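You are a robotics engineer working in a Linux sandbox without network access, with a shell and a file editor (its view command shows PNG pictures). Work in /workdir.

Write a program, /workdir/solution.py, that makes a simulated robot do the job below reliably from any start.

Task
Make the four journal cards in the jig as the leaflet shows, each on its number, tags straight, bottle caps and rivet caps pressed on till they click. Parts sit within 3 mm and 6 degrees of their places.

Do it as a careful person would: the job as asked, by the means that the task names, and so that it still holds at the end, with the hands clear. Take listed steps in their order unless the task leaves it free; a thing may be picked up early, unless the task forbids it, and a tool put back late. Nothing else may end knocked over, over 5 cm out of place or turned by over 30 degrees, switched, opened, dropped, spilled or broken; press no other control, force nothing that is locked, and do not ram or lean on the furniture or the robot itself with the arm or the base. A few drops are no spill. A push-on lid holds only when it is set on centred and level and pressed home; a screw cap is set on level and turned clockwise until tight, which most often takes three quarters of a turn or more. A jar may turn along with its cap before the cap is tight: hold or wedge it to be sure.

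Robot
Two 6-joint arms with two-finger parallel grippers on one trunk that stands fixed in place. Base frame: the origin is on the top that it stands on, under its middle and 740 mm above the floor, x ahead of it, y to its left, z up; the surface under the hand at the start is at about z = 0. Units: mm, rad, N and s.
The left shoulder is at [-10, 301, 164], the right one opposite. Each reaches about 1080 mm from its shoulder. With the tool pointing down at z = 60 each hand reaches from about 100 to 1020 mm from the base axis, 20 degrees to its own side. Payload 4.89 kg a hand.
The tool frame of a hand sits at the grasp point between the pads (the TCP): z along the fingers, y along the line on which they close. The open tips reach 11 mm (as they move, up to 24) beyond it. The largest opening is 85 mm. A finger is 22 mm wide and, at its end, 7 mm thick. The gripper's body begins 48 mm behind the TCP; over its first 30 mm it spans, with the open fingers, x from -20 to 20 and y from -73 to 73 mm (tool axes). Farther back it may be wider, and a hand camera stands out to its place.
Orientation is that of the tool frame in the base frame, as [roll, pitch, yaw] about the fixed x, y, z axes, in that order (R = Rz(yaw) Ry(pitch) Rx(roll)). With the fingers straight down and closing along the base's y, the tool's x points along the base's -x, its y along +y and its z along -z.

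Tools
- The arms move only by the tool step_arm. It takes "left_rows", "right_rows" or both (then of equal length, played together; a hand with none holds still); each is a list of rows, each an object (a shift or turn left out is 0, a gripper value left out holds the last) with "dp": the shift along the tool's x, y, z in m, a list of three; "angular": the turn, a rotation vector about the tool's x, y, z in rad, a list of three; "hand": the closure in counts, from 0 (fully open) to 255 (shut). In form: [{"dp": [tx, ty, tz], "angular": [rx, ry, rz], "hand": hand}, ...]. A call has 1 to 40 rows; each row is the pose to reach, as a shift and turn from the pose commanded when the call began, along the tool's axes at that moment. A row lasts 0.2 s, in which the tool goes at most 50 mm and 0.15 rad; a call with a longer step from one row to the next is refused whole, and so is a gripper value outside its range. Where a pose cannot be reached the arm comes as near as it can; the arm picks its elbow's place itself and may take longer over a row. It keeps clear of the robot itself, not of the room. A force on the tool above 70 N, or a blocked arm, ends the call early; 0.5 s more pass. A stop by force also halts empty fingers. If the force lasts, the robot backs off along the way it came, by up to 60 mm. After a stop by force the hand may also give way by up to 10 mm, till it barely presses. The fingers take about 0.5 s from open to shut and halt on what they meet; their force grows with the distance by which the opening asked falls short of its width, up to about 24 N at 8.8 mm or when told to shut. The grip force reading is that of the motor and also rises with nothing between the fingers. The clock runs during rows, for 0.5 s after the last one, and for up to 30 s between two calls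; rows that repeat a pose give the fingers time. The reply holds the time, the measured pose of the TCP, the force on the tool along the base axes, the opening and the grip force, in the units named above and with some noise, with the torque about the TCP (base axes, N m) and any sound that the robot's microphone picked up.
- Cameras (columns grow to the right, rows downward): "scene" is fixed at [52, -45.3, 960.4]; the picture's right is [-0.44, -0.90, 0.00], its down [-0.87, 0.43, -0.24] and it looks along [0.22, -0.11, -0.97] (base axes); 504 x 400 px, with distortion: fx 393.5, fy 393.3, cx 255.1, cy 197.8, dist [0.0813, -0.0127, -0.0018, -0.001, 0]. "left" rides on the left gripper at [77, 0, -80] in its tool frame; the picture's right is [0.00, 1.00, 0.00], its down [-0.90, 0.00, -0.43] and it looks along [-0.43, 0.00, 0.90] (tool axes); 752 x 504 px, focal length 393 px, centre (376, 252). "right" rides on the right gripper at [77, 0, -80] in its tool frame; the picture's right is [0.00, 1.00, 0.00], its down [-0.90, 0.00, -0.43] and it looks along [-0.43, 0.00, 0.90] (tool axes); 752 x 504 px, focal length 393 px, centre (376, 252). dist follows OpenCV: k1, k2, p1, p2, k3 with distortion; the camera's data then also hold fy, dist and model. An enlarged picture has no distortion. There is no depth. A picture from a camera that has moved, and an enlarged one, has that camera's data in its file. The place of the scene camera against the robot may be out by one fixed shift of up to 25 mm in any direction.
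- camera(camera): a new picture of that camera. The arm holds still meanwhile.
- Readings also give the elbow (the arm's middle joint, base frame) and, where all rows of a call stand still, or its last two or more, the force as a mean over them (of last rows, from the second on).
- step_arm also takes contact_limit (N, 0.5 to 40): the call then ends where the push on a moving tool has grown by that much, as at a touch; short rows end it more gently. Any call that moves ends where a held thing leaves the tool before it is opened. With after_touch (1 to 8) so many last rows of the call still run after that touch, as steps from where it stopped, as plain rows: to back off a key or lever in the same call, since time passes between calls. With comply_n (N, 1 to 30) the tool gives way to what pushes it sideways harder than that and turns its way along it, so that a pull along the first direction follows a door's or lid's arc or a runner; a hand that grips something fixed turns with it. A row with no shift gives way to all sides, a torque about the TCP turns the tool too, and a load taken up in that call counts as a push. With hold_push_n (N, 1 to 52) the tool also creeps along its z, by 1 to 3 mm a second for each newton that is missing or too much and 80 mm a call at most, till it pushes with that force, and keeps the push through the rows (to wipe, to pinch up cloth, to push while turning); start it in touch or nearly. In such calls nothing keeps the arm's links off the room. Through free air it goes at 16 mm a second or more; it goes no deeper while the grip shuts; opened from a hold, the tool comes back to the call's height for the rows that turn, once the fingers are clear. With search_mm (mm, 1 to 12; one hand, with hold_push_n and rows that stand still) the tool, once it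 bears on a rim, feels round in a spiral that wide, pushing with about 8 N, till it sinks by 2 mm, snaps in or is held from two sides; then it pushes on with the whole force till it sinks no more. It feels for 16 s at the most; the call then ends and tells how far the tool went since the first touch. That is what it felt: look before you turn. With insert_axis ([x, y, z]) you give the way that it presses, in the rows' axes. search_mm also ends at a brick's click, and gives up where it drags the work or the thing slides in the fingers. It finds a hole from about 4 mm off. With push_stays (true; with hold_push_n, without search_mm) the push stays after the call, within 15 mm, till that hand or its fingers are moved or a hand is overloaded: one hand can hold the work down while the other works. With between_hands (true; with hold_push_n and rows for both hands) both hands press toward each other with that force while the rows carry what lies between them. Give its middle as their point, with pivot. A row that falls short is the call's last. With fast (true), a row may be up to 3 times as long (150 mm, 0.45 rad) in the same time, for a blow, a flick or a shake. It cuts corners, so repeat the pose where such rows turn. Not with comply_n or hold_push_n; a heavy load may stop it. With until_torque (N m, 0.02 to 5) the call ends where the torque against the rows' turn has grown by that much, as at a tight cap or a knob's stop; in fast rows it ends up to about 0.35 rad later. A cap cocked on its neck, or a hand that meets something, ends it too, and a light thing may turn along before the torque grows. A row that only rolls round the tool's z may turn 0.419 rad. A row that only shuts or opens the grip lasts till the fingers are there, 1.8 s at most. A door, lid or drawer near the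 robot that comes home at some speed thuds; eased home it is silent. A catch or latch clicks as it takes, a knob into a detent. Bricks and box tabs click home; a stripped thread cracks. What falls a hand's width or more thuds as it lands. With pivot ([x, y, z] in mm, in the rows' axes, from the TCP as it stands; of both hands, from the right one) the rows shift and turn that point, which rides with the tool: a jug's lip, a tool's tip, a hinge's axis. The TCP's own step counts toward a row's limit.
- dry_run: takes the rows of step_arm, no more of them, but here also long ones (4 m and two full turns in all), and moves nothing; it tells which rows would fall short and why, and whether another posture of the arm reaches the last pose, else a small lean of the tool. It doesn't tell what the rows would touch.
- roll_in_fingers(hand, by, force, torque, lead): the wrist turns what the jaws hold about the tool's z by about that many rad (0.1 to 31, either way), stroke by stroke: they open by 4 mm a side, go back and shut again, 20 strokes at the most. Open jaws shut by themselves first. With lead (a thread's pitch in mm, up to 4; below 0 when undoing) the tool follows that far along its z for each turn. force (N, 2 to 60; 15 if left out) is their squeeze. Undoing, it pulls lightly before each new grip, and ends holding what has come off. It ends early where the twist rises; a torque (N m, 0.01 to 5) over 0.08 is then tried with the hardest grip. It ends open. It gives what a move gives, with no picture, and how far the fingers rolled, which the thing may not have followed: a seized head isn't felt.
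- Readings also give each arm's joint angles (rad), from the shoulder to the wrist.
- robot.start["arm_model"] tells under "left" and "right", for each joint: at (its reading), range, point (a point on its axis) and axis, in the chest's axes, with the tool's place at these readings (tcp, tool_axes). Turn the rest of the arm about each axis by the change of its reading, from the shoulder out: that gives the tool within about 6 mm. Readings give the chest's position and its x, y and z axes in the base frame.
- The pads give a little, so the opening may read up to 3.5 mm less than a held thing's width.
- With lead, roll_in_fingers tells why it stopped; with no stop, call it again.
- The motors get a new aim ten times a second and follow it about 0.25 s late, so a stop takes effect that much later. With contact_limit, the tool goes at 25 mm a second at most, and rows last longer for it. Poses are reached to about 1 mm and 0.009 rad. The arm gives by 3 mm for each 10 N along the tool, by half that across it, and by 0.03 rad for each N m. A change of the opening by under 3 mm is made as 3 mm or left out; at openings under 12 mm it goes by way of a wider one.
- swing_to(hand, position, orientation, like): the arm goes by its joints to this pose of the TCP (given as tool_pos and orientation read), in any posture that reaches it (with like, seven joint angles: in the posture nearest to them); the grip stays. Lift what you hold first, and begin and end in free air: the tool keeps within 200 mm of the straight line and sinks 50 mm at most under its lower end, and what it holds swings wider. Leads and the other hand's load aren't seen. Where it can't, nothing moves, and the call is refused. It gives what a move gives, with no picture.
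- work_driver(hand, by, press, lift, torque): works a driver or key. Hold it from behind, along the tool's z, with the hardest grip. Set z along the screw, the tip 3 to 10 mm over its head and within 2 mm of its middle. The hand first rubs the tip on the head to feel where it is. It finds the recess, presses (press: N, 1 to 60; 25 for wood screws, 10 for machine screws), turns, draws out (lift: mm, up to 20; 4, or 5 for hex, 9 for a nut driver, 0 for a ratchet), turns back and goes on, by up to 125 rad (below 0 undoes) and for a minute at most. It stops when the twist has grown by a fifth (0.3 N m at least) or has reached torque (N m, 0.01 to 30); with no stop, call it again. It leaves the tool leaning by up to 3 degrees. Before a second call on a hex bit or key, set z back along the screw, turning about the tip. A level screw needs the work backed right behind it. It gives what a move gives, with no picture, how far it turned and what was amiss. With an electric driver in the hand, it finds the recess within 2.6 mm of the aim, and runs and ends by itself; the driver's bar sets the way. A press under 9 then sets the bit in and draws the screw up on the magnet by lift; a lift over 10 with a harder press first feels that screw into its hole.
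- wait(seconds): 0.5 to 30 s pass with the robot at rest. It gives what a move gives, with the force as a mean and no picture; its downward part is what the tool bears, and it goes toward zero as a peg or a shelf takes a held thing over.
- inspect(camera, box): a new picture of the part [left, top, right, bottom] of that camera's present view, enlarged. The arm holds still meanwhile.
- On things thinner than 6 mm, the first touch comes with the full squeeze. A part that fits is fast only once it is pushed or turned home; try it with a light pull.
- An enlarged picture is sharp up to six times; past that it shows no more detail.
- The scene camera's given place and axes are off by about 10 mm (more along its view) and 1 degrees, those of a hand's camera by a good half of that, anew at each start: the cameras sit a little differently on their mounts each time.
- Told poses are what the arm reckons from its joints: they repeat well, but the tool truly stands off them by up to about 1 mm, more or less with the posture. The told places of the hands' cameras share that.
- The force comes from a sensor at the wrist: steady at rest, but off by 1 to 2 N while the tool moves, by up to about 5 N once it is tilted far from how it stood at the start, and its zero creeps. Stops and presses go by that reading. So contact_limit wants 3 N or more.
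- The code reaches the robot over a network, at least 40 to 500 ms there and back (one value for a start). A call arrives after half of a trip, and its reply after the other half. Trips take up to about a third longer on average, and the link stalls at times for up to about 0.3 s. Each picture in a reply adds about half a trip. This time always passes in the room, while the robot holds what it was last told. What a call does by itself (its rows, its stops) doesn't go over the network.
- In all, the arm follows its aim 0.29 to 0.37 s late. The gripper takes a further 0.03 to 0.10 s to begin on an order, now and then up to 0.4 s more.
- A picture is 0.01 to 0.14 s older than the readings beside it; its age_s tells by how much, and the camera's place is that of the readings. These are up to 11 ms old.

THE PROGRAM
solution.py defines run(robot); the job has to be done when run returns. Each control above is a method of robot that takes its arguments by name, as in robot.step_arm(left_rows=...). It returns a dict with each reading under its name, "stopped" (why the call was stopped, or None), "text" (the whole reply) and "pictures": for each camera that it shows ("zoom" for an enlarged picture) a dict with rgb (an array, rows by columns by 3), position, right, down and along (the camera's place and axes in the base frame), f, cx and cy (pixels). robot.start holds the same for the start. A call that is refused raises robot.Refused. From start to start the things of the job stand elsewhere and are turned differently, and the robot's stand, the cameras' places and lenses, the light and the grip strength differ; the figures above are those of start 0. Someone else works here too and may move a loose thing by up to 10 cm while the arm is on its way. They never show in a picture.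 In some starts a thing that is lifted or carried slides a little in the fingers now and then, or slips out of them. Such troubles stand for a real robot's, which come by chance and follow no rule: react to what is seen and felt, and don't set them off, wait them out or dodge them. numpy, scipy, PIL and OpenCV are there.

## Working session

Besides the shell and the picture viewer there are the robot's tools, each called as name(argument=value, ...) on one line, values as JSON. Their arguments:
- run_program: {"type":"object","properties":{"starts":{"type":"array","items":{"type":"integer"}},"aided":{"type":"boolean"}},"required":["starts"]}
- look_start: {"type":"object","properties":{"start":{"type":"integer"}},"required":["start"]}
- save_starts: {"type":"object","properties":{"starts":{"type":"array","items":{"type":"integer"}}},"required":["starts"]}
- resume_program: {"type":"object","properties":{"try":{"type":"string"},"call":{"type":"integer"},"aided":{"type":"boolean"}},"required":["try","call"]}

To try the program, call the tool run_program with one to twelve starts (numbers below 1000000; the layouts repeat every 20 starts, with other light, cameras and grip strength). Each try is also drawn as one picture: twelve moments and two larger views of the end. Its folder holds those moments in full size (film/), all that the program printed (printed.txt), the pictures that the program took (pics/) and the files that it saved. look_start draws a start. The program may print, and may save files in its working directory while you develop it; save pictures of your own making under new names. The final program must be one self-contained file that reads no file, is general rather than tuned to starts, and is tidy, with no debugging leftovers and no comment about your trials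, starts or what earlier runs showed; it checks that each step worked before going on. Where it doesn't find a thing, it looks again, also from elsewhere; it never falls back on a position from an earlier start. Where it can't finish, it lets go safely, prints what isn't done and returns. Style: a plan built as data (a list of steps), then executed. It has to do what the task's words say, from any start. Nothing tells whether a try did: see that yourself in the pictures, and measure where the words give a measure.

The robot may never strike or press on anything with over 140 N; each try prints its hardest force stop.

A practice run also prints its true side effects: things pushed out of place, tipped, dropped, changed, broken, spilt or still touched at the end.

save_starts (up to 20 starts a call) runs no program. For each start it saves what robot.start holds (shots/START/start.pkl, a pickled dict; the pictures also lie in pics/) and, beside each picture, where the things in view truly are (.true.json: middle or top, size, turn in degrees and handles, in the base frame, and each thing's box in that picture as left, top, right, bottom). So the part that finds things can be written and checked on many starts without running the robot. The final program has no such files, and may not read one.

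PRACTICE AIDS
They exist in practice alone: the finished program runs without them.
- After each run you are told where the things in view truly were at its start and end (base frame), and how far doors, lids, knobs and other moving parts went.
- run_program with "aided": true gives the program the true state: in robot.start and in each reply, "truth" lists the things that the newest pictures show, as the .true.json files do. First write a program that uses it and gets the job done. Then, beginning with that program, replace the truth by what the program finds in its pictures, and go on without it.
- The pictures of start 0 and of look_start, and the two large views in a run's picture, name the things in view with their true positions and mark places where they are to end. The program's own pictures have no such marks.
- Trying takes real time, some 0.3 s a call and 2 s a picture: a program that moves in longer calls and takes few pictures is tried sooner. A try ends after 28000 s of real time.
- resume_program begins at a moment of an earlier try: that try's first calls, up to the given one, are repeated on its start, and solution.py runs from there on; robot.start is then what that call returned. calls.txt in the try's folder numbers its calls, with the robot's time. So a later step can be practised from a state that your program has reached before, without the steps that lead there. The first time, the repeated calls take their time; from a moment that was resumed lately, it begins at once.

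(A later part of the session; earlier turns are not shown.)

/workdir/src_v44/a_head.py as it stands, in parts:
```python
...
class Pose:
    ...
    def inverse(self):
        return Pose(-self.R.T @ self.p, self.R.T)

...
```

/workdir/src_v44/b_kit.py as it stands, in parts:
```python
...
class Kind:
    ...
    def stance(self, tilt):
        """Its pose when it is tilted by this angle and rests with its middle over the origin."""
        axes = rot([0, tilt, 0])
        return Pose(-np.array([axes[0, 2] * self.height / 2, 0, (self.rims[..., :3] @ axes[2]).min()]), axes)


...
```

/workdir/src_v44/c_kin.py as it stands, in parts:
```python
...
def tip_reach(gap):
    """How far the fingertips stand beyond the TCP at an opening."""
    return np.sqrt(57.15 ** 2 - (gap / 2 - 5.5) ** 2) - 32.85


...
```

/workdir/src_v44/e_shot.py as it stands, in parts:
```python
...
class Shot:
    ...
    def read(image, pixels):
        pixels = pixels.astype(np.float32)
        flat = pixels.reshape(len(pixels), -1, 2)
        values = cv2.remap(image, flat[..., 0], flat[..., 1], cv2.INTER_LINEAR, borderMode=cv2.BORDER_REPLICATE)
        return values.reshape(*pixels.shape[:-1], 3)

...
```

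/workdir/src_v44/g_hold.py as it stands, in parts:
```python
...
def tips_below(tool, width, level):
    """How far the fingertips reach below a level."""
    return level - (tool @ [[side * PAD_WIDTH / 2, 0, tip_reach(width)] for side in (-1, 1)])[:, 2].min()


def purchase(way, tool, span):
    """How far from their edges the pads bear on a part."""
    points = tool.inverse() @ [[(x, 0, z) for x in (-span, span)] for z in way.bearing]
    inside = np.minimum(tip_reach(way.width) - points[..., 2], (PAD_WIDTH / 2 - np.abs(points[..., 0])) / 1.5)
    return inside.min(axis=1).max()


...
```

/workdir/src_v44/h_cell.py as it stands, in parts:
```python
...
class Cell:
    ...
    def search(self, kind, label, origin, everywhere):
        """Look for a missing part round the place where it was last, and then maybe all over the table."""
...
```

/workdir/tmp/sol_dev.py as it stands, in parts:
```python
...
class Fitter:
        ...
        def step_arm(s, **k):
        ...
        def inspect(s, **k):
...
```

View /workdir/tmp/a.png

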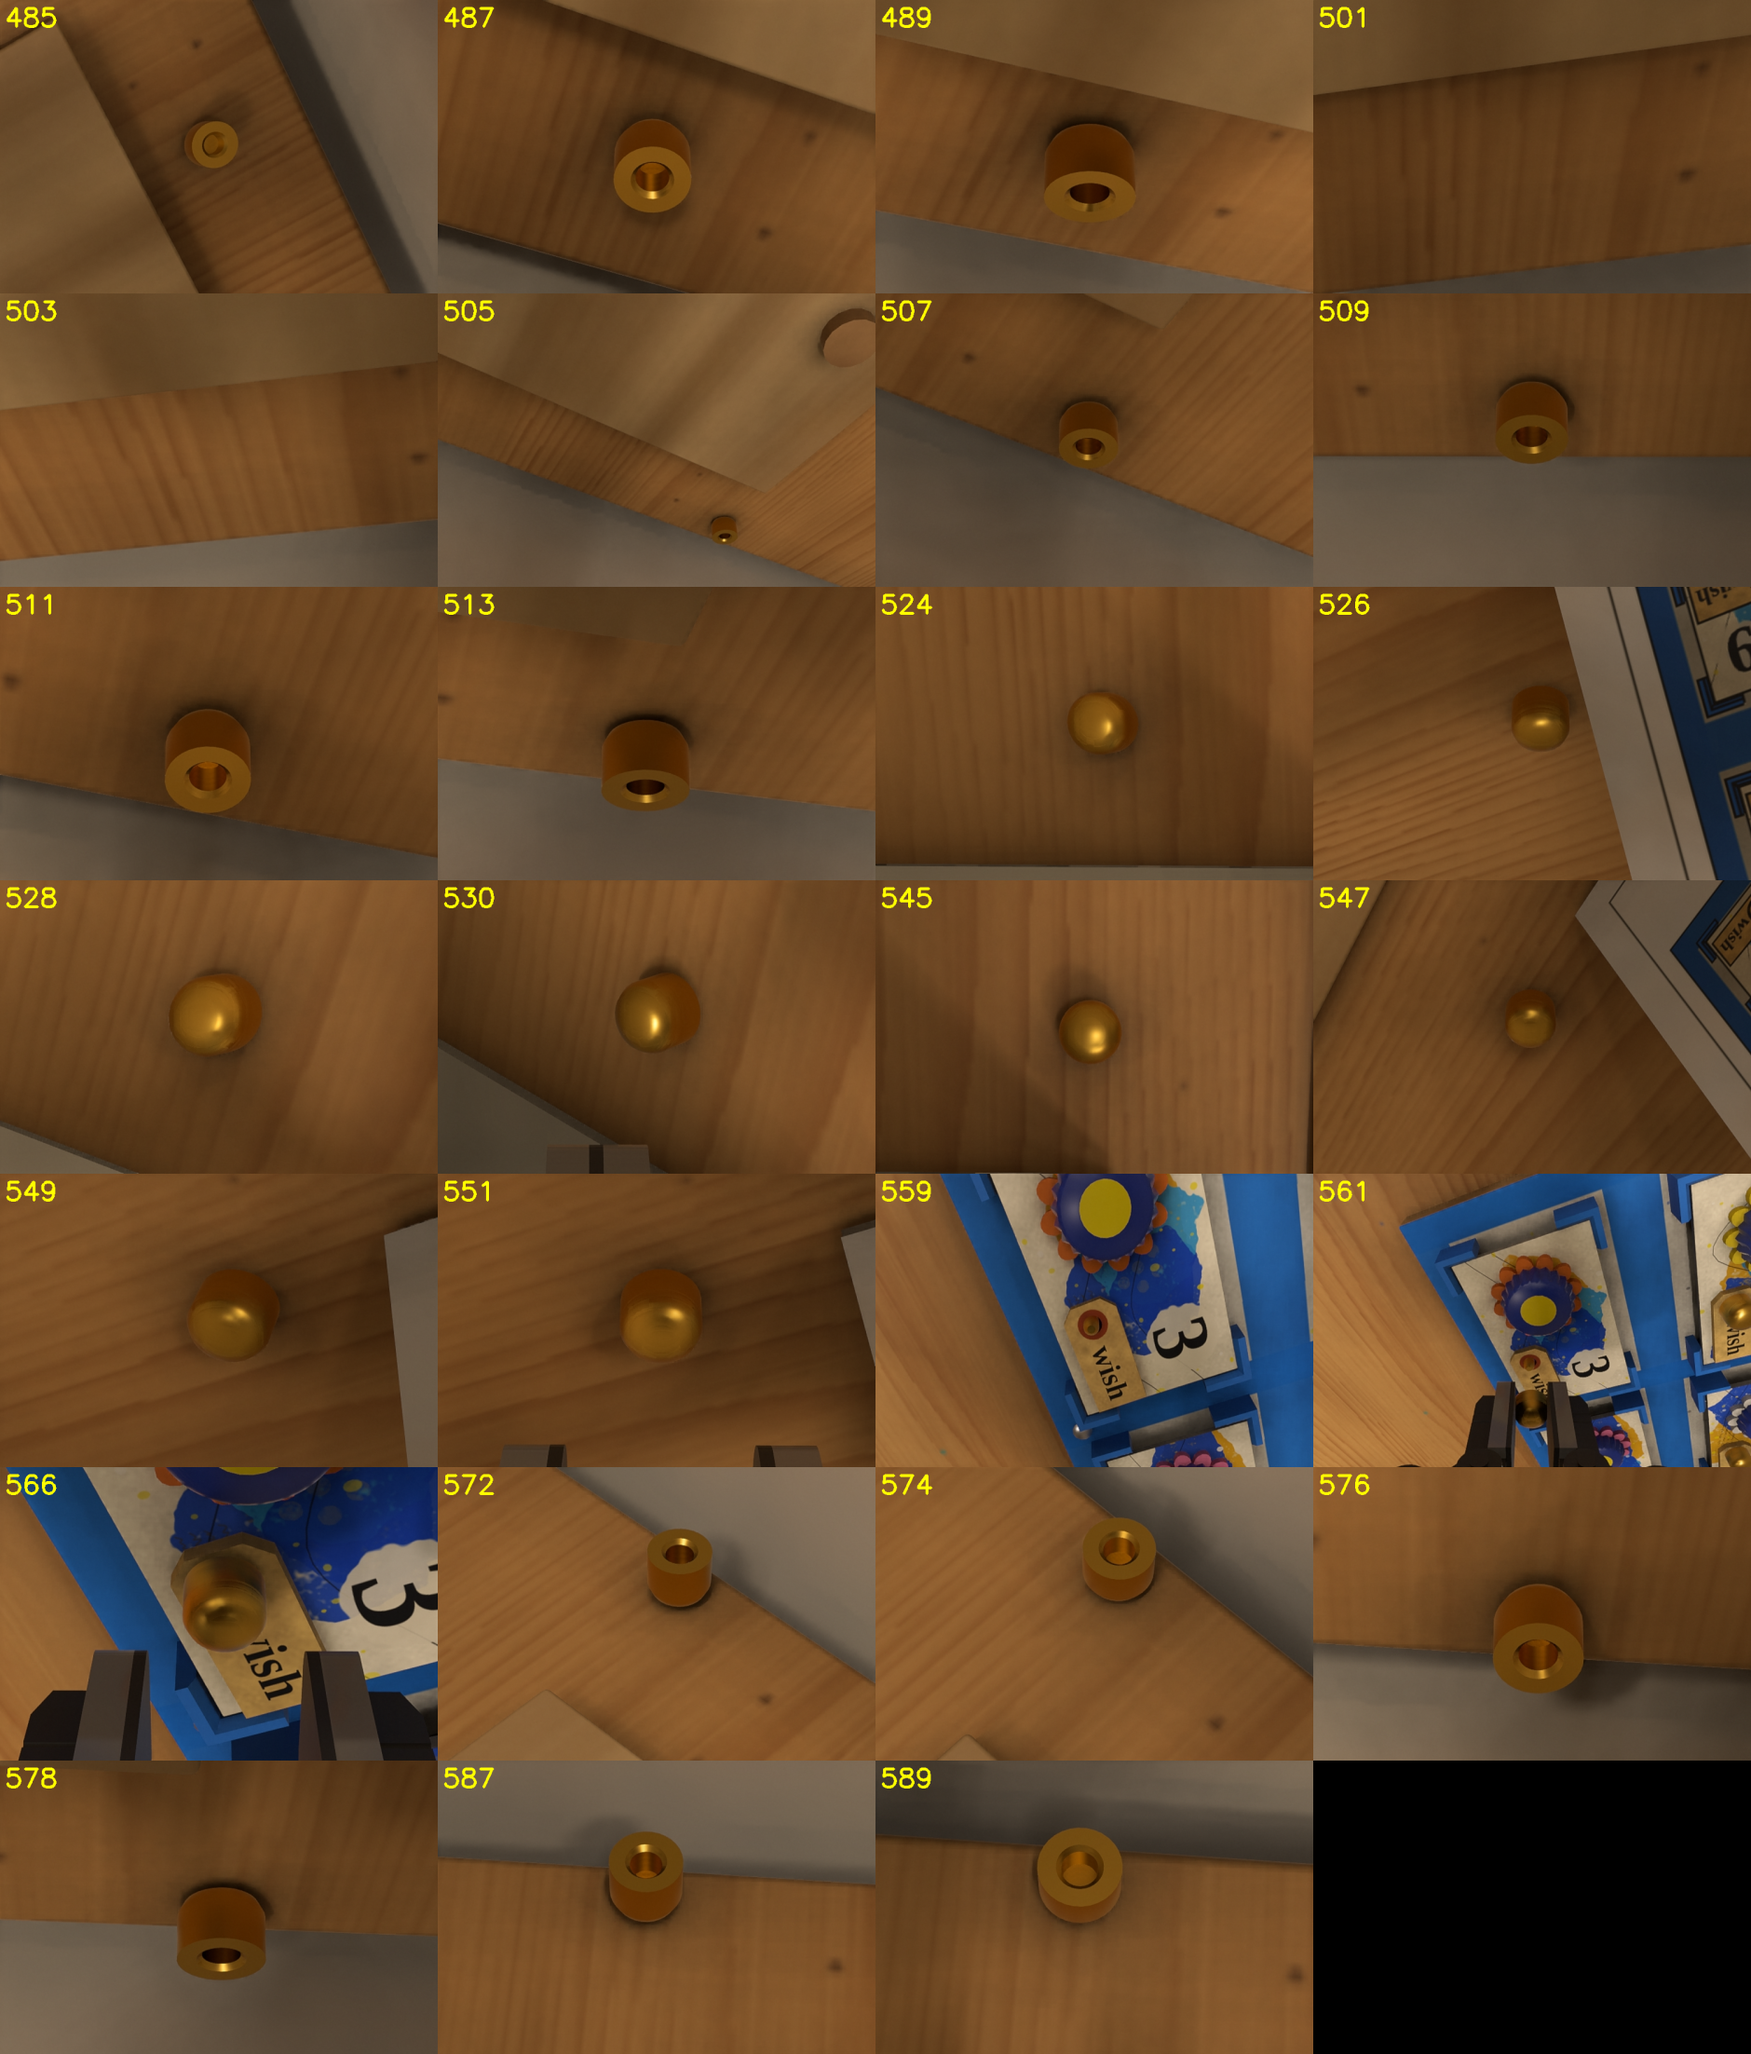

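```bash
cd /workdir && cat > tmp/st.py <<'EOF'
import glob,re,collections
rows=[]
for f in sorted(glob.glob('/workdir/runs/0[2-4]*/log.txt')):
    b=int(f.split('/')[-2][:3])
    if b<28: continue
    L=open(f).read().split('\n'); step=''; ch=None; loc=None
    for i,l in enumerate(L):
        if '] ==' in l: step=l
        if 'choose' in l: ch=l
        if ' locate' in l: loc=l
        if 'rivet' in step and ch and 'HAUL' not in ch:
            if 'pinched gap' in l: rows.append((f,ch,loc,'ok',l))
            if 'did not close squarely' in l and 'TROUBLE' in l: rows.append((f,ch,loc,'BAD',l))
C=collections.defaultdict(lambda:[0,0])
for f,ch,loc,res,l in rows:
    lean=int(re.search(r'lean (-?\d+)',ch)[1]); m=re.search(r'RELAY (\d+)>(\d+)',ch); mode=m[0] if m else 'direct'
    C[mode,lean][res=='BAD']+=1
for k in sorted(C): print(k,C[k])
for f,ch,loc,res,l in rows:
    if res=='BAD': print(f.split('/')[-2],ch,'\n     ',loc[:260],'\n     ',l)
EOF
python tmp/st.py; cat > tmp/h.py <<'EOF'
exec(open('/workdir/dev/off.py').read())
way=HANDLING[RIVET]; seen=set()
for h in HOLDS[RIVET]:
    t=RIVET.stance(h.before)@h.tool; key=(round(h.before,2),round(h.after,2),round(t.tilt,2),round(h.cost,2))
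    if key in seen or not h.before: continue
    seen.add(key)
    pts=h.tool.inverse()@[(0,0,z) for z in (0,2,4,6.5)]
    print(f'{h.before/DEG:4.0f}>{h.after/DEG:4.0f} lean {180-t.tilt/DEG:3.0f} cost {h.cost:5.1f} purchase {purchase(way,h.tool,0):.1f}','end',tip_reach(13)-pts[:,2],'x',pts[:,0], 'drop %.1f'%tips_below(RIVET.stance(h.after)@h.tool,13,0))
EOF
python tmp/h.py | sort -n
```

```text
('RELAY 0>0', 24) [3, 0]
('RELAY 0>0', 30) [11, 0]
('RELAY 0>0', 37) [13, 0]
('RELAY 0>0', 45) [2, 0]
('RELAY 0>0', 53) [1, 0]
('RELAY 117>22', 37) [1, 0]
('RELAY 180>180', 0) [25, 0]
('RELAY 180>180', 6) [1, 0]
('RELAY 180>180', 18) [1, 0]
('RELAY 180>180', 24) [1, 0]
('RELAY 180>90', 30) [8, 0]
('RELAY 180>90', 37) [0, 1]
('RELAY 180>90', 45) [3, 0]
('RELAY 180>90', 53) [4, 0]
('RELAY 180>90', 60) [2, 0]
('RELAY 90>22', 30) [3, 0]
('RELAY 90>22', 37) [13, 1]
('RELAY 90>22', 45) [1, 0]
('RELAY 90>90', 0) [1, 0]
('direct', 0) [253, 11]
('direct', 6) [44, 0]
('direct', 12) [46, 1]
('direct', 18) [16, 0]
('direct', 24) [34, 0]
('direct', 30) [6, 0]
032_start15 [603 1191s]   choose left cost -0.7 lean 0 cam down yaw 150 depth -0.0 grounded direct [168.81  57.77  -0.  ] cpu 0.2 
      [607 1195s]   locate True rivet cap [168.89  57.72  -0.  ] yaw 79.7 tilt 0.0 was [168.81  57.77  -0.  ] shares [0.93, 0.93, 0.63] 28 shots [181, 182]  TRUE brass rivet cap [168.0, 58.0, 5.0] yaw 37.0 tilt 0 
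      [614 1207s] !! TROUBLE Trouble the fingers did not close squarely on the rivet cap | gap 20.8 at [168.6  57.5  24.1]
034_start2 [519 972s]   choose right cost -0.8 lean 0 cam up yaw 30 depth -0.0 grounded direct [189.6  -15.41  -0.  ] cpu 0.2 
      [523 978s]   locate True rivet cap [190.  -15.3  -0. ] yaw 80.0 tilt 0.0 was [189.6  -15.41  -0.  ] shares [0.94, 0.94, 0.63] 52 shots [131, 132]  TRUE brass rivet cap [190.0, -15.0, 5.0] yaw 36.0 tilt 0 
      [530 993s] !! TROUBLE Trouble the fingers did not close squarely on the rivet cap | gap 21.5 at [190.4 -15.3  24.4]
035_start0 [511 862s]   choose left cost -0.2 lean 0 cam down yaw -170 depth -0.0 at 0 open 21 grounded direct [ 450.68 -228.41   -0.  ] cpu 0.7 
      [515 869s]   locate True rivet cap [ 451.11 -227.92   -0.  ] yaw -0.1 tilt 0.0 was [ 450.68 -228.41   -0.  ] shares [0.73, 0.73, 0.57] 104 shots [143, 144]  TRUE brass rivet cap [285.0, -440.0, 14.0] yaw -152.0 tilt 0 
      [522 883s] !! TROUBLE Trouble the fingers did not close squarely on the rivet cap | gap 20.9 at [ 451.1 -228.2   24.4]
035_start11 [547 1035s]   choose right cost -1.0 lean 0 cam down yaw 170 depth -0.0 at 0 open 21 grounded direct [ 483.18 -483.04   -0.  ] cpu 0.1 
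      [551 1040s]   locate True rivet cap [ 483.32 -483.     -0.  ] yaw 0.1 tilt 0.0 was [ 483.18 -483.04   -0.  ] shares [0.97, 0.97, 0.76] 52 shots [155, 156]  TRUE brass rivet cap [465.0, -583.0, 5.0] yaw 103.0 tilt 0 
      [560 1056s] !! TROUBLE Trouble the fingers did not close squarely on the rivet cap | gap 20.9 at [ 483.3 -483.3   24.3]
036_start102 [421 870s]   choose right cost -0.9 lean 0 cam down yaw 170 depth -0.0 at 0 open 21 grounded direct [ 473.07 -248.3     0.  ] cpu 0.1 
      [425 876s]   locate True rivet cap [ 472.98 -248.47   -0.  ] yaw -0.3 tilt 0.0 was [ 473.07 -248.3     0.  ] shares [0.98, 0.98, 0.66] 52 shots [108, 109]  TRUE brass rivet cap [472.0, -248.0, 5.0] yaw 79.0 tilt 0 
      [434 895s] !! TROUBLE Trouble the fingers did not close squarely on the rivet cap | gap 20.4 at [ 473.  -248.    24.9]
036_start104 [585 1038s]   choose left cost 45.5 lean 37 cam down yaw 120 depth -10.0 at -13 open 21 grounded RELAY 180>90 [201.22 -95.83  10.  ] cpu 8.4 
      [589 1054s]   locate True rivet cap [200.45 -94.74  10.  ] yaw -90.3 tilt 180.0 was [201.22 -95.83  10.  ] shares [0.93, 0.93, 0.72] 52 shots [148, 149]  TRUE brass rivet cap [200.0, -96.0, 5.0] yaw -79.0 tilt 180 
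      [594 1065s] !! TROUBLE Trouble the fingers did not close squarely on the rivet cap | gap 20.6 at [192.8 -81.6  25.5]
037_start131 [620 1576s]   choose right cost -0.9 lean 0 cam down yaw 170 depth -0.0 at 0 open 21 grounded direct [ 483.2  -483.08   -0.  ] cpu 0.1 
      [624 1581s]   locate True rivet cap [ 483.6  -482.92   -0.  ] yaw 0.3 tilt 0.0 was [ 483.2  -483.08   -0.  ] shares [0.96, 0.96, 0.73] 52 shots [181, 182]  TRUE brass rivet cap [465.0, -583.0, 5.0] yaw 103.0 tilt 0 
      [630 1593s] !! TROUBLE Trouble the fingers did not close squarely on the rivet cap | gap 20.8 at [ 483.4 -482.8   24.1]
039_start152 [701 1886s]   choose left cost 3.5 lean 0 cam down yaw -11 depth -0.0 at 2 open 21 grounded direct [ 172.77 -198.39   -0.  ] cpu 1.4 
      [706 1902s]   locate True rivet cap [ 173.27 -199.04   -0.  ] yaw -1.0 tilt 0.0 was [ 172.77 -198.39   -0.  ] shares [0.93, 0.93, 0.67] 52 shots [196, 197]  TRUE brass rivet cap [173.0, -199.0, 5.0] yaw -7.0 tilt 0 
      [715 1918s] !! TROUBLE Trouble the fingers did not close squarely on the rivet cap | gap 21.6 at [ 175.6 -199.8   23.9]
039_start158 [551 1144s]   choose right cost 16.4 lean 37 cam down yaw 116 depth -6.5 at -20 open 21 grounded RELAY 90>22 [ 515.83 -377.66    6.5 ] cpu 4.9 
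      [555 1157s]   locate True rivet cap [ 514.77 -375.67    8.  ] yaw 114.4 tilt 90.0 was [ 515.83 -377.66    6.5 ] shares [0.85, 0.85, 0.83] 52 shots [139, 140]  TRUE brass rivet cap [454.0, -507.0, 5.0] yaw 173.0 tilt 0 
      [560 1170s] !! TROUBLE Trouble the fingers did not close squarely on the rivet cap | gap 20.8 at [ 508.6 -362.    28.6]
039_start159 [699 1458s]   choose right cost 12.5 lean 12 cam down yaw 120 depth -0.0 at -3 open 21 grounded direct [ 599.05 -401.74   -0.  ] cpu 12.3 
      [706 1487s]   locate True rivet cap [ 599.72 -400.85   -0.  ] yaw -0.2 tilt 0.0 was [ 599.05 -401.74   -0.  ] shares [0.83, 0.83, 0.71] 52 shots [182, 183]  TRUE brass rivet cap [367.0, -116.0, 31.0] yaw 133.0 tilt 0 
      [715 1502s] !! TROUBLE Trouble the fingers did not close squarely on the rivet cap | gap 21.7 at [ 597.1 -396.4   26.1]
041_start236 [466 815s]   choose left cost -0.8 lean 0 cam down yaw 81 depth -0.0 at 0 open 21 grounded direct [ 169.29 -147.62   -0.  ] cpu 0.1 
      [470 821s]   locate True rivet cap [ 168.78 -147.8    -0.  ] yaw 0.7 tilt 0.0 was [ 169.29 -147.62   -0.  ] shares [0.96, 0.96, 0.69] 52 shots [122, 123]  
      [475 832s] !! TROUBLE Trouble the fingers did not close squarely on the rivet cap | gap 20.8 at [ 168.6 -147.4   24. ]
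041_start237 [423 719s]   choose right cost -0.9 lean 0 cam down yaw 170 depth -0.0 at 0 open 21 grounded direct [ 462.97 -219.21   -0.  ] cpu 0.1 
      [427 724s]   locate True rivet cap [ 463.09 -219.68   -0.  ] yaw 0.1 tilt 0.0 was [ 462.97 -219.21   -0.  ] shares [0.95, 0.95, 0.74] 52 shots [108, 109]  
      [432 735s] !! TROUBLE Trouble the fingers did not close squarely on the rivet cap | gap 21.3 at [ 463.3 -219.6   24.3]
041_start238 [461 858s]   choose right cost -0.7 lean 0 cam down yaw -180 depth -0.0 at 0 open 21 grounded direct [ 457.56 -251.95   -0.  ] cpu 0.1 
      [465 864s]   locate True rivet cap [ 457.06 -252.28   -0.  ] yaw 0.5 tilt 0.0 was [ 457.56 -251.95   -0.  ] shares [0.95, 0.95, 0.69] 52 shots [118, 119]  
      [472 879s] !! TROUBLE Trouble the fingers did not close squarely on the rivet cap | gap 21.4 at [ 457.  -252.7   24.3]
042_start243 [419 698s]   choose left cost -0.7 lean 0 cam down yaw 169 depth -0.0 at 0 open 21 grounded direct [ 492.51 -183.42   -0.  ] cpu 0.2 
      [423 708s]   locate True rivet cap [ 492.42 -183.27   -0.  ] yaw -0.5 tilt 0.0 was [ 492.51 -183.42   -0.  ] shares [0.92, 0.92, 0.61] 52 shots [108, 109]  
      [432 724s] !! TROUBLE Trouble the fingers did not close squarely on the rivet cap | gap 21.2 at [ 491.7 -183.2   24.5]
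  90>  22 lean   0 cost  18.9 purchase 4.3 end [6.5 6.5 6.5 6.5] x [11.   9.   7.   4.5] drop 0.0
  90>  22 lean   6 cost  17.9 purchase 4.6 end [4.28 4.48 4.69 4.96] x [10.5   8.52  6.53  4.04] drop 0.0
  90>  22 lean  12 cost  16.9 purchase 3.6 end [2.25 2.67 3.08 3.6 ] x [9.68 7.72 5.77 3.32] drop -0.1
  90>  22 lean  18 cost  16.8 purchase 2.8 end [0.79 1.4  2.02 2.79] x [7.62 5.71 3.81 1.43] drop 0.7
  90>  22 lean  24 cost  17.0 purchase 2.9 end [0.22 1.04 1.85 2.87] x [ 4.48  2.65  0.82 -1.46] drop 2.3
  90>  22 lean  30 cost  16.2 purchase 2.6 end [-0.63  0.37  1.37  2.62] x [ 3.1   1.37 -0.37 -2.53] drop 1.9
  90>  22 lean  37 cost  15.4 purchase 3.2 end [-0.7   0.51  1.71  3.21] x [ 0.73 -0.87 -2.47 -4.46] drop 2.3
  90>  22 lean  45 cost  15.6 purchase 3.0 end [-1.61 -0.2   1.22  2.99] x [-0.2  -1.61 -3.03 -4.79] drop 0.5
  90>  22 lean  53 cost  16.4 purchase 3.5 end [-1.38  0.22  1.82  3.82] x [-1.82 -3.03 -4.23 -5.74] drop -0.4
  90>  22 lean  60 cost  17.6 purchase 3.4 end [-1.51  0.22  1.95  4.12] x [-2.62 -3.62 -4.62 -5.87] drop -2.0
  90>  90 lean   0 cost  31.1 purchase 6.5 end [6.5 6.5 6.5 6.5] x [ 5.   3.   1.  -1.5] drop 0.0
  90>  90 lean   6 cost  32.1 purchase 5.5 end [4.8  5.01 5.22 5.48] x [ 5.53  3.54  1.55 -0.93] drop 0.0
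  90>  90 lean  12 cost  33.2 purchase 4.4 end [3.08 3.5  3.91 4.43] x [ 5.77  3.81  1.85 -0.59] drop -0.0
  90>  90 lean  18 cost  34.2 purchase 3.7 end [1.71 2.33 2.95 3.72] x [ 4.76  2.86  0.96 -1.42] drop -0.0
  90>  90 lean  24 cost  35.3 purchase 4.1 end [1.44 2.26 3.07 4.09] x [ 1.74 -0.09 -1.92 -4.2 ] drop -0.0
  90>  90 lean  30 cost  36.3 purchase 3.6 end [0.37 1.37 2.37 3.62] x [ 1.37 -0.37 -2.1  -4.26] drop 0.0
  90>  90 lean  37 cost  37.5 purchase 3.8 end [-0.1   1.11  2.31  3.82] x [-0.07 -1.67 -3.27 -5.26] drop 0.0
  90>  90 lean  45 cost  38.8 purchase 3.7 end [-0.9   0.51  1.92  3.69] x [-0.9  -2.32 -3.73 -5.5 ] drop 0.0
  90>  90 lean  53 cost  40.2 purchase 3.5 end [-1.38  0.22  1.82  3.82] x [-1.82 -3.03 -4.23 -5.74] drop 0.0
  90>  90 lean  60 cost  41.4 purchase 3.4 end [-1.51  0.22  1.95  4.12] x [-2.62 -3.62 -4.62 -5.87] drop 0.0
 117>  22 lean  24 cost  24.5 purchase 2.3 end [2.26 2.18 2.09 1.97] x [ 5.9   3.91  1.91 -0.59] drop 3.1
 117>  22 lean  30 cost  27.8 purchase 1.6 end [1.25 1.37 1.49 1.64] x [ 4.73  2.73  0.74 -1.76] drop 3.8
 117>  22 lean  37 cost  28.3 purchase 1.5 end [0.37 0.73 1.09 1.55] x [ 3.37  1.41 -0.56 -3.02] drop 4.2
 117>  22 lean  45 cost  25.8 purchase 1.8 end [-0.22  0.42  1.05  1.84] x [ 1.87 -0.03 -1.93 -4.3 ] drop 4.4
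 117>  22 lean  53 cost  23.4 purchase 2.6 end [-0.28  0.61  1.5   2.61] x [ 0.41 -1.38 -3.17 -5.41] drop 4.4
 117>  22 lean  60 cost  21.6 purchase 2.9 end [-0.7   0.4   1.5   2.88] x [-0.27 -1.94 -3.61 -5.69] drop 3.4
 117>  90 lean   0 cost  36.3 purchase 3.6 end [8.94 8.05 7.16 6.04] x [11.47  9.68  7.89  5.66] drop 1.3
 117>  90 lean   6 cost  34.7 purchase 4.5 end [6.76 6.06 5.36 4.48] x [10.23  8.36  6.49  4.15] drop 0.1
 117>  90 lean  12 cost  33.6 purchase 4.8 end [5.58 5.08 4.58 3.95] x [ 5.76  3.82  1.89 -0.53] drop 0.2
 117>  90 lean  18 cost  34.2 purchase 4.5 end [4.51 4.21 3.91 3.54] x [ 4.06  2.09  0.11 -2.36] drop -1.0
 117>  90 lean  24 cost  35.3 purchase 5.5 end [5.52 5.43 5.34 5.23] x [-1.4 -3.4 -5.4 -7.9] drop -0.4
 117>  90 lean  30 cost  36.3 purchase 4.9 end [4.75 4.87 4.99 5.14] x [-1.33 -3.33 -5.33 -7.82] drop -1.2
 117>  90 lean  37 cost  37.5 purchase 4.1 end [3.38 3.74 4.1  4.55] x [-0.62 -2.59 -4.55 -7.01] drop -1.3
 117>  90 lean  45 cost  38.9 purchase 3.9 end [2.61 3.24 3.88 4.67] x [-0.96 -2.86 -4.76 -7.13] drop -0.8
 117>  90 lean  53 cost  40.2 purchase 3.9 end [2.11 3.01 3.9  5.01] x [-1.39 -3.18 -4.98 -7.21] drop -0.3
 117>  90 lean  60 cost  41.4 purchase 3.9 end [1.9  3.   4.1  5.48] x [-1.77 -3.44 -5.11 -7.19] drop 0.2
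 117> 117 lean   0 cost  40.4 purchase 7.2 end [8.94 8.05 7.16 6.04] x [ 3.47  1.68 -0.11 -2.34] drop -0.0
 117> 117 lean   6 cost  41.4 purchase 5.9 end [7.28 6.58 5.88 5.  ] x [ 5.26  3.39  1.52 -0.82] drop -0.0
 117> 117 lean  12 cost  42.4 purchase 5.3 end [5.79 5.29 4.78 4.16] x [ 4.78  2.84  0.91 -1.51] drop -0.0
 117> 117 lean  18 cost  43.5 purchase 4.5 end [4.51 4.21 3.91 3.54] x [ 4.06  2.09  0.11 -2.36] drop -0.0
 117> 117 lean  24 cost  44.6 purchase 5.5 end [5.52 5.43 5.34 5.23] x [-1.4 -3.4 -5.4 -7.9] drop -0.0
 117> 117 lean  30 cost  45.6 purchase 4.9 end [4.75 4.87 4.99 5.14] x [-1.33 -3.33 -5.33 -7.82] drop -0.0
 117> 117 lean  37 cost  46.8 purchase 4.1 end [3.38 3.74 4.1  4.55] x [-0.62 -2.59 -4.55 -7.01] drop -0.0
 117> 117 lean  45 cost  48.1 purchase 3.9 end [2.61 3.24 3.88 4.67] x [-0.96 -2.86 -4.76 -7.13] drop -0.0
 117> 117 lean  53 cost  49.5 purchase 3.9 end [2.11 3.01 3.9  5.01] x [-1.39 -3.18 -4.98 -7.21] drop -0.0
 117> 117 lean  60 cost  50.6 purchase 3.9 end [1.9  3.   4.1  5.48] x [-1.77 -3.44 -5.11 -7.19] drop 0.0
 180>  90 lean  18 cost  43.3 purchase 3.4 end [ 5.04  3.14  1.24 -1.14] x [5.84 5.23 4.61 3.84] drop -0.0
 180>  90 lean  24 cost  42.3 purchase 3.4 end [ 3.42  1.59 -0.23 -2.52] x [5.9  5.09 4.27 3.26] drop -0.5
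 180>  90 lean  30 cost  42.2 purchase 2.9 end [ 2.9   1.17 -0.57 -2.73] x [3.98 2.98 1.98 0.73] drop 1.0
 180>  90 lean  37 cost  42.6 purchase 2.7 end [ 2.7   1.1  -0.5  -2.49] x [ 2.03  0.83 -0.37 -1.88] drop 2.3
 180>  90 lean  45 cost  42.4 purchase 3.0 end [ 2.99  1.57  0.16 -1.61] x [ 0.16 -1.26 -2.67 -4.44] drop 3.3
 180>  90 lean  53 cost  43.3 purchase 3.1 end [ 3.13  1.92  0.72 -0.78] x [-0.84 -2.43 -4.03 -6.03] drop 3.1
 180>  90 lean  60 cost  43.2 purchase 2.8 end [ 2.83  1.83  0.83 -0.42] x [-1.09 -2.82 -4.55 -6.72] drop 2.0
 180> 180 lean   0 cost  62.5 purchase 7.3 end [10.   8.   6.   3.5] x [ 0.  0.  0. -0.] drop 0.0
 180> 180 lean   6 cost  63.5 purchase 7.3 end [8.91 6.92 4.93 2.44] x [-0.07 -0.28 -0.49 -0.75] drop 0.0
 180> 180 lean  12 cost  64.5 purchase 6.9 end [7.75 5.8  3.84 1.39] x [ 0.63  0.21 -0.21 -0.73] drop 0.0
 180> 180 lean  18 cost  65.5 purchase 6.6 end [6.59 4.68 2.78 0.4 ] x [ 1.09  0.47 -0.15 -0.92] drop 0.0
 180> 180 lean  24 cost  66.6 purchase 6.3 end [6.27 4.44 2.61 0.33] x [-0.49 -1.31 -2.12 -3.14] drop 0.0
 180> 180 lean  30 cost  67.6 purchase 5.9 end [5.9  4.17 2.43 0.27] x [-1.21 -2.21 -3.21 -4.46] drop 0.0
 180> 180 lean  37 cost  68.8 purchase 5.7 end [5.71 4.11 2.51 0.52] x [-1.96 -3.16 -4.37 -5.87] drop 0.0
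 180> 180 lean  45 cost  70.2 purchase 5.6 end [5.81 4.4  2.99 1.22] x [-2.67 -4.09 -5.5  -7.27] drop 0.0
 180> 180 lean  53 cost  71.5 purchase 5.5 end [5.52 4.32 3.12 1.61] x [-2.64 -4.24 -5.84 -7.83] drop 0.0
 180> 180 lean  60 cost  72.7 purchase 5.4 end [5.43 4.43 3.43 2.18] x [-2.59 -4.32 -6.05 -8.22] drop 0.0
```

```bash
cd /workdir && cat src/hh_plan.py
```

```text
# ---------------------------------------------------------------- choosing hand and hold

@dataclass
class Place:
    """Somewhere to set a part down."""
    pose: Pose
    cost: float = 0.0
    room: float = 0.0       # for the fingertips below it
    loose: float = 0.0      # how far above it the part comes to rest
    drop: float = 7.0       # from how high the part may be let go
    onward: dict = field(default_factory=dict)      # the costs of tipping it further from there, by its tilt


@dataclass
class Grasp:
    cost: float
    hand: Hand = None
    hold: Hold = None
    goal: Pose = None       # the part's pose in the frame of its seat; None if it is laid down on the way
    picking: float = np.inf     # the share of the cost that comes of getting at the part
    haul: np.ndarray = None     # if it is not lifted: the way along which the shut fingertips drag it


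class Planner:
    """Finds the ways in which the arms can get at the parts."""

    def __init__(self, cell):
        self.cell = cell
        self.bases = np.array([hand.arm.base for hand in cell.hands]), 170      # balls in which no part is left
        self.tried = []         # tool poses from which parts have been taken
        self.bumped = []        # tool poses in which the fingers could not come down or close
        self.blocked = []       # spots where there was no room to lay a part down
        self.hauls = []         # where parts have been dragged from, and which way
        self.dice = np.random.default_rng(0)

    @staticmethod
    def fingering(hold, tools, obstacles):
        """The cost of closing the fingers on a part in each of these poses; infinite where they do not fit."""
        balls = np.vstack([hand_balls(gap)[1] for gap in (hold.opening, hold.width)])
        distances = obstacles.distance(np.vstack([tool @ balls[:, :3] for tool in tools]))
        room = (distances.reshape(len(tools), -1) - balls[:, 3]).min(axis=1)
        if hold.grounded:
            return np.where(room > -1, 6 * (room > 2.5), np.inf)
        return np.where(room > 0.5, 3 * np.maximum(0, 1.8 - room), np.inf)

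    def wariness(self, tool):
        """The cost of a pose that is like those tried before, or like those in which the fingers met something."""
        repeats = sum(np.dot(tool.apart(other), [1, 30]) < 12 for other in self.tried)
        bumps = sum(tool.apart(other)[0] < 15 and abs(tool.R[:, 1] @ other.R[:, 1]) > 0.9 for other in self.bumped)
        return 1.5 * repeats + 3 * bumps

    def strain(self, hand, tools, gaps, without, needed=1):
        """The cost of working in each of these poses; infinite where the arm or the fingers lack the room needed."""
        obstacles = self.cell.obstacles(hand, self.cell.near(tools[0].p, 260, without))
        room = np.full((2, len(tools)), np.inf)
        for gap, lift, share in [(gap, 2, 0) for gap in gaps] + [(gaps[0], LIFT, share) for share in (0, 0.35, 0.9)]:
            open_yet = np.flatnonzero((room[0] > needed) & (room[1] > -4))
            if len(open_yet):
                poses = [tools[k].shifted(lift * UP + share * (hovering(tools[k]).p - tools[k].p)) for k in open_yet]
                room[:, open_yet] = np.minimum(room[:, open_yet], hand.clearance(poses, gap, obstacles))
        fingers, rest = room
        cost = 3 * np.maximum(0, 2 - fingers) + np.maximum(0, 24 - rest) / 8 + 2 * np.maximum(0, -rest)
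        return np.where((fingers > needed) & (rest > -4), cost + (hand is not self.cell.active) / 2, np.inf)

    def onward(self, part, place, tilt):
        """For each spin, the cost of getting at a part that lies tilted at a place, so as to tip it toward upright."""
        if tilt not in place.onward:
            holds = [hold for hold in HOLDS[part.kind]
                     if hold.before == tilt > hold.after and hold.grounded != bool(place.room)]
            poses = [place.pose @ spin @ part.kind.stance(tilt) for spin in HANDLING[part.kind].spins]
            costs = np.min([self.strain(hand, [pose @ hold.tool for pose in poses], (hold.opening,), part)
                            for hold in holds[:4] for hand in self.cell.hands if hand.aligned], axis=0)
            place.onward[tilt] = np.minimum(costs.min() if tilt == np.pi else costs, 15)
        return place.onward[tilt]

    def setting(self, hand, part, hold, place):
        """The tool poses that set a held part down at a place, one for each spin, and their costs."""
        down = part.kind.stance(hold.after) @ spun(-hold.spin) @ hold.tool
        lift = max(place.loose, tips_below(down, hold.width, -place.room))
        tools = [place.pose @ spin @ down.shifted(lift * UP) for spin in HANDLING[part.kind].spins]
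        if lift > place.drop or place.room and 0 < hold.after < np.pi:
            return tools, np.full(len(tools), np.inf)
        costs = place.cost + self.strain(hand, tools, (hold.width + RELEASE,), part)
        return tools, costs + (self.onward(part, place, hold.after) if hold.after >= np.pi / 2 else 0)

    def best(self, part, places, limit, direct):
        """The cheapest grasp, under a limit, that gets a part to one of these places."""
        way, best = HANDLING[part.kind], Grasp(limit)
        spins, weight = way.spins, 2 if direct else 1
        resting = min(part.kind.restings, key=lambda tilt: abs(tilt - part.pose.tilt))
        obstacles = Obstacles(self.cell.near(part.pose.p, 110, part))
        for hold in HOLDS[part.kind]:
            if weight * hold.cost + min(place.cost for place in places) >= best.cost:
                break
            if hold.before != resting or direct and resting:
                continue
            picks = [part.pose @ spin @ hold.tool for spin in spins]
            closing = weight * hold.cost + self.fingering(hold, picks, obstacles)
            if closing.min() >= best.cost:
                continue
            closing += [self.wariness(tool) for tool in picks]
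            for hand in (hand for hand in self.cell.hands if hand.aligned):
                picking = closing + self.strain(hand, picks, (hold.opening, hold.width), part)
                for place in places:
                    if picking.min() + place.cost >= best.cost:
                        break
                    puts, putting = self.setting(hand, part, hold, place)
                    first, last = (np.nan_to_num([hand.arm.joints(tool)[5] for tool in tools])
                                   for tools in (picks, puts))
                    costs = ((picking + 0.1 * np.abs(first - hand.angles[5]))[:, None] + putting
                             + 0.1 * np.abs(first[:, None] - last) - way.loyalty * np.eye(len(spins)))
                    i, j = np.unravel_index(costs.argmin(), costs.shape)
                    if costs[i, j] < best.cost:
                        chosen = replace(hold, tool=spins[i] @ hold.tool, spin=hold.spin + spins[i].yaw)
                        goal = spins[j] @ spins[i].inverse() if direct else None
                        best = Grasp(costs[i, j], hand, chosen, goal, picking[i])
        return best

    def direct(self, part, seat, limit):
        way = HANDLING[part.kind]
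        return self.best(part, [Place(seat, 0, way.room, way.loose, way.engaged - 1.2)], limit, True)

    def spots(self, part, seat):
        """Free places from which a part could go on to its seat, the best first."""
        cell, kind = self.cell, part.kind
        spots = [Place(pose @ spun(angle), room=7) for other, pose in cell.stands if other is kind
                 for angle in ((0,) if kind.round else (0, np.pi))]
        grid = [Pose.flat(x, seat.p[1] + y, 0, -np.pi / 2) for x in range(150, 490, 20) for y in range(-240, 300, 30)]
        others = Obstacles([*cell.tall, *cell.solids(part)[1:]], self.bases)
        room = others.distance(np.array([pose.p + 4 * UP for pose in grid])) - kind.radius
        for pose in sorted(itertools.compress(grid, room > 22), key=lambda pose: np.linalg.norm(pose.p - seat.p)):
            if all(np.linalg.norm(pose.p - spot.pose.p) > 90 for spot in spots if not spot.room):
                spots.append(Place(pose))
        taken = [(thing.pose.p, min(thing.kind.radius, 25)) for thing in cell.loose if thing is not part]
        taken += [(point, 0) for point in self.blocked]
        spots = [spot for spot in spots if all(np.hypot(*(spot.pose.p - point)[:2]) > radius + min(kind.radius, 25) + 5
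                                               for point, radius in taken)]
        for spot in spots:
            spot.cost = self.direct(Thing(kind, spot.pose), seat, 6 if kind is RIVET else 30).cost
        return sorted(spots, key=lambda spot: spot.cost)

    def outlets(self, part):
        """The ways along which a part can slide to where it lies flat and is easy to get at, with their costs."""
        cell, rim = self.cell, part.pose @ part.kind.rims[[0, -1], ::2, :3].reshape(-1, 3)
        foot = at_height(part.middle, rim[:, 2].min())
        solids = cell.near(foot, 200, part)
        below = [solid for solid in solids if solid.pose.p[2] + solid.size[2] < foot[2] + 2] or [TABLE]
        floor, others = Obstacles(below), Obstacles([*cell.tall, *(s for s in solids if s not in below)], self.bases)
        headings = np.arange(8) * np.pi / 4 if part.kind.round else part.pose.yaw + np.array([0, np.pi])
        axes = [pointing(heading, lean * DEG) for heading in headings for lean in (0, 12, 24)]
        needed, outlets = np.minimum(2, others.distance(rim) - 0.7), []
        for direction in (turn(angle * DEG)[:, 0] for angle in range(0, 360, 15)):
            repeats = sum(np.linalg.norm(start - foot) < 15 and way @ direction > 0.7 * np.linalg.norm(way)
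                          for start, way in self.hauls)
            for length in (20, 40, 60, 80, 100, 120):
                if any((others.distance(rim + (length - back) * direction) < needed).any() for back in range(0, 20, 4)):
                    break
                way = length * direction
                shadow = (rim + way) * [1, 1, 0] + foot[2] * UP
                overhang = floor.distance(shadow) > 2
                free = others.distance(shadow + UP).min()
                askew = overhang.any() != overhang.all() or free < 3
                tips = foot + way + 3 * UP
                tools = [Pose(tips - tip_reach(0) * R[:, 2] + PAD_WIDTH / 2 * abs(R[2, 0]) * UP, R) for R in axes]
                gaps = HANDLING[part.kind].width + 8,
                cost = min(self.strain(hand, tools, gaps, part).min() for hand in cell.hands if hand.aligned)
                cost = min(cost, 12) + length / 40 + max(0, 20 - free) / 3
                outlets.append((cost + 6 * askew + 4 * overhang.any() + 6 * repeats, way))
        return sorted(outlets, key=lambda outlet: outlet[0])[:12]

    def touches(self, hand, part, ways):
        """Steep poses that put the lowest edge of the shut fingertips on a part and have room along these ways."""
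        highest = (part.pose @ part.kind.rims[..., :3])[..., 2].max()
        top = at_height(part.middle, min(highest, part.middle[2] + part.kind.height / 2 / abs(np.cos(part.pose.tilt))))
        tips = np.array(list(itertools.product((-11, 11), (-PAD_THICKNESS, PAD_THICKNESS), [tip_reach(0)])))
        obstacles = self.cell.obstacles(hand, self.cell.near(top, 260, part) + solids_of(part)[1:])
        angles = self.dice.uniform([-np.pi, 0, -np.pi], [np.pi, LEANS[-1], np.pi], (1200, 3))
        for spread in (0.2, 0.1, 0.05, 0.0):
            tools = []
            angles[:, 1] = np.clip(angles[:, 1], 0, LEANS[-1])
            for heading, lean, roll in angles:
                axes = pointing(heading, lean) @ turn(roll)
                weights = np.exp(-tips @ axes[2] / 1.5)
                tools.append(Pose(top - axes @ np.average(tips, axis=0, weights=weights), axes))
            fingers, rest = np.min([hand.clearance([tool.shifted(way + 2 * UP) for tool in tools], 0, obstacles)
                                    for way in ways], axis=0)
            order = np.argsort(5 * angles[:, 1] - np.minimum(np.minimum(8 * fingers, rest), 25))[:30]
            angles = np.repeat(angles[order], 10, axis=0) + self.dice.normal(0, spread, (300, 3))
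        return [tools[k] for k in order]

    def haul(self, part):
        """The grasp in which the shut fingertips press on a part in a nook and drag it out.

        Each time that the part could not be got at, the fingers may go further into the margin round other things.
        """
        best, outlets, needed = Grasp(np.inf), self.outlets(part), 1 - 1.5 * np.clip(part.put_off, 0, 3)
        for hand in (hand for hand in self.cell.hands if hand.aligned and outlets):
            touches = [tool for shares in ((0,), (0, 0.5, 1))
                       for tool in self.touches(hand, part, np.outer(shares, outlets[0][1]))]
            for cost, way in outlets:
                tools = [tool.shifted(-1.5 * way / np.linalg.norm(way)) for tool in touches]
                stages = ([tool.shifted(share * way) for tool in tools] for share in (0, 0.3, 0.6, 1))
                costs = cost + np.max([self.strain(hand, stage, (0,), part, needed) for stage in stages], axis=0)
                if costs.min() < best.cost:
                    hold = Hold(part.pose.inverse() @ tools[costs.argmin()], part.pose.tilt, part.pose.tilt, False, 0)
                    best = Grasp(costs.min(), hand, hold, haul=way)
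        return best

    def choose(self, part, seat):
        """The grasp that takes a part to its seat or, if that is awkward, to a spot on the way."""
        way = HANDLING[part.kind]
        grasp = self.direct(part, seat, way.detour + 6)
        if grasp.hand is None:
            spots = self.spots(part, seat)
            relay = self.best(part, spots, np.inf, False) if spots else Grasp(np.inf)
            awkwardness = relay.picking - TILT_COST * part.pose.tilt
            if awkwardness > way.awkward:
                haul = self.haul(part)
                relay = haul if haul.cost + way.awkward / 2 < awkwardness else relay
            grasp = self.direct(part, seat, relay.cost + way.detour) if relay.haul is None else relay
            grasp = grasp if grasp.hand else relay
        if grasp.hand is None:
            part.rough, part.put_off = True, part.put_off + 1
            raise Trouble(f'neither hand can get at the {part}')
        return grasp

    def landing(self, hand, seat):
        """The tool pose in which the held part is best laid down."""
        options = [option for spot in self.spots(hand.load, seat)
                   for option in zip(*self.setting(hand, hand.load, hand.hold, spot)) if np.isfinite(option[1])]
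        if not options:
            raise Trouble(f'there is no free spot for the {hand.load}')
        return min(options, key=lambda option: option[1] + 0.3 * hand.effort(option[0]))[0]

    def presser(self, part, seat):
        """The hand and the pose in which its shut fingertips rest on a cap that is home."""
        options = []
        for hand, lean in itertools.product(self.cell.hands, (0, 6, -6, 12, -12)):
            axes = [pointing(heading * DEG, lean * DEG) for heading in range(0, 360, 15)]
            tools = [Pose(seat @ [0, 0, part.kind.height] - tip_reach(0) * R[:, 2], R) for R in axes]
            options += [(cost + abs(lean) + 0.3 * hand.effort(tool), hand, tool)
                        for cost, tool in zip(self.strain(hand, tools, (0,), part), tools) if np.isfinite(cost)]
        if not options:
            raise Trouble(f'neither hand can press the {part}')
        return min(options, key=lambda option: option[0])[1:]
```

```bash
cd /workdir && cat > solution.py <<'EOF'
import numpy as np
from scipy.spatial.transform import Rotation
np.set_printoptions(precision=2, suppress=True)
def run(robot):
    def show(r):
        z = robot.inspect(camera='left', box=[276, 300, 476, 434])
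        p = np.array(z['left_tool_pos']); R = Rotation.from_euler('xyz', z['left_orientation']).as_matrix()
        print(r.get('stopped'), p, z['left_finger_gap'], z['left_force'])
        for t in z['truth']:
            if 'rivet' in t['name']:
                print({k: v for k, v in t.items() if k != 'box'}); c = np.array(t['centre'], float)
                print(' top in tool', R.T @ (c + [0, 0, 5] - p), 'mid', R.T @ (c - p))
    show(robot.start)
    for gap in (17, 14, 11, 5):
        show(robot.step_arm(left_rows=[dict(hand=int(255 * (1 - gap / 85)))] * 3))
EOF
```

```text
(no output)
```

resume_program(try="044_start262", call=518, aided=true)

```text
start 262: the program crashed; ended at 942 s after 1 calls; force stops 0; side effects: none; picture: runs/047_start262/film.png
truly, at the start (base frame, mm): number eight card middle [356.0, 151.0, 23.0], turned -91.0 degrees; yellow daisy middle [316.0, -337.0, 19.0], turned -90.0 degrees; wish tag middle [424.0, 139.0, 19.0], turned -91.0 degrees; number five card middle [270.0, 152.0, 23.0], turned -91.0 degrees; white daisy middle [452.0, -337.0, 19.0], turned -90.0 degrees; wish tag middle [423.0, 49.0, 19.0], turned -91.0 degrees; number three card middle [355.0, 39.0, 23.0], turned -91.0 degrees; orange daisy middle [248.0, -337.0, 19.0], turned -90.0 degrees; wish tag middle [474.0, 139.0, 19.0], turned -91.0 degrees; number nine card middle [269.0, 40.0, 23.0], turned -91.0 degrees; pink daisy middle [384.0, -337.0, 19.0], turned -90.0 degrees; wish tag middle [473.0, 49.0, 19.0], turned -91.0 degrees; navy bottle cap middle [248.0, -403.0, 19.0], turned -90.0 degrees; brass rivet cap middle [163.0, -344.0, 5.0], turned -44.0 degrees; navy bottle cap middle [316.0, -403.0, 19.0], turned -90.0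 degrees; brass rivet cap middle [472.0, -248.0, 5.0], turned 79.0 degrees
truly, at the end (base frame, mm): number eight card middle [381.0, -104.0, 26.0], turned -90.0 degrees; yellow daisy middle [382.0, -84.0, 25.0], turned -89.0 degrees; wish tag middle [275.0, -127.0, 25.0], turned -89.0 degrees; number five card middle [382.0, -214.0, 26.0], turned -90.0 degrees; white daisy middle [381.0, -194.0, 25.0], turned -90.0 degrees; wish tag middle [366.0, -126.0, 25.0], turned -90.0 degrees; number three card middle [290.0, -104.0, 26.0], turned -90.0 degrees; orange daisy middle [289.0, -84.0, 25.0], turned -90.0 degrees; wish tag middle [275.0, -238.0, 25.0], turned -89.0 degrees; number nine card middle [290.0, -215.0, 26.0], turned -90.0 degrees; pink daisy middle [290.0, -194.0, 25.0], turned -91.0 degrees; wish tag middle [366.0, -237.0, 25.0], turned -90.0 degrees; navy bottle cap middle [290.0, -84.0, 30.0], turned -90.0 degrees; brass rivet cap middle [367.0, -225.0, 31.0], turned -135.0 degrees; navy bottle cap middle [382.0, -194.0, 30.0], turned -91.0 degrees; brass rivet cap middle [366.0, -115.0, 31.0], turned -8.0 degrees
Traceback (most recent call last):
  File "solution.py", line 13, in run
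    show(robot.start)
    ~~~~^^^^^^^^^^^^^
  File "solution.py", line 7, in show
    p = np.array(z['left_tool_pos']); R = Rotation.from_euler('xyz', z['left_orientation']).as_matrix()
                 ~^^^^^^^^^^^^^^^^^
KeyError: 'left_tool_pos'
```

```bash
cd /workdir && sed -i "s/p = np.array(z\['left_tool_pos'\]); R = Rotation.from_euler('xyz', z\['left_orientation'\])/p = np.array(r['left_tool_pos']); R = Rotation.from_euler('xyz', r['left_orientation'])/; s/z\['left_finger_gap'\], z\['left_force'\]/r['left_finger_gap'], r['left_force']/" solution.py && cat solution.py
```

```text
import numpy as np
from scipy.spatial.transform import Rotation
np.set_printoptions(precision=2, suppress=True)
def run(robot):
    def show(r):
        z = robot.inspect(camera='left', box=[276, 300, 476, 434])
        p = np.array(r['left_tool_pos']); R = Rotation.from_euler('xyz', r['left_orientation']).as_matrix()
        print(r.get('stopped'), p, r['left_finger_gap'], r['left_force'])
        for t in z['truth']:
            if 'rivet' in t['name']:
                print({k: v for k, v in t.items() if k != 'box'}); c = np.array(t['centre'], float)
                print(' top in tool', R.T @ (c + [0, 0, 5] - p), 'mid', R.T @ (c - p))
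    show(robot.start)
    for gap in (17, 14, 11, 5):
        show(robot.step_arm(left_rows=[dict(hand=int(255 * (1 - gap / 85)))] * 3))
```

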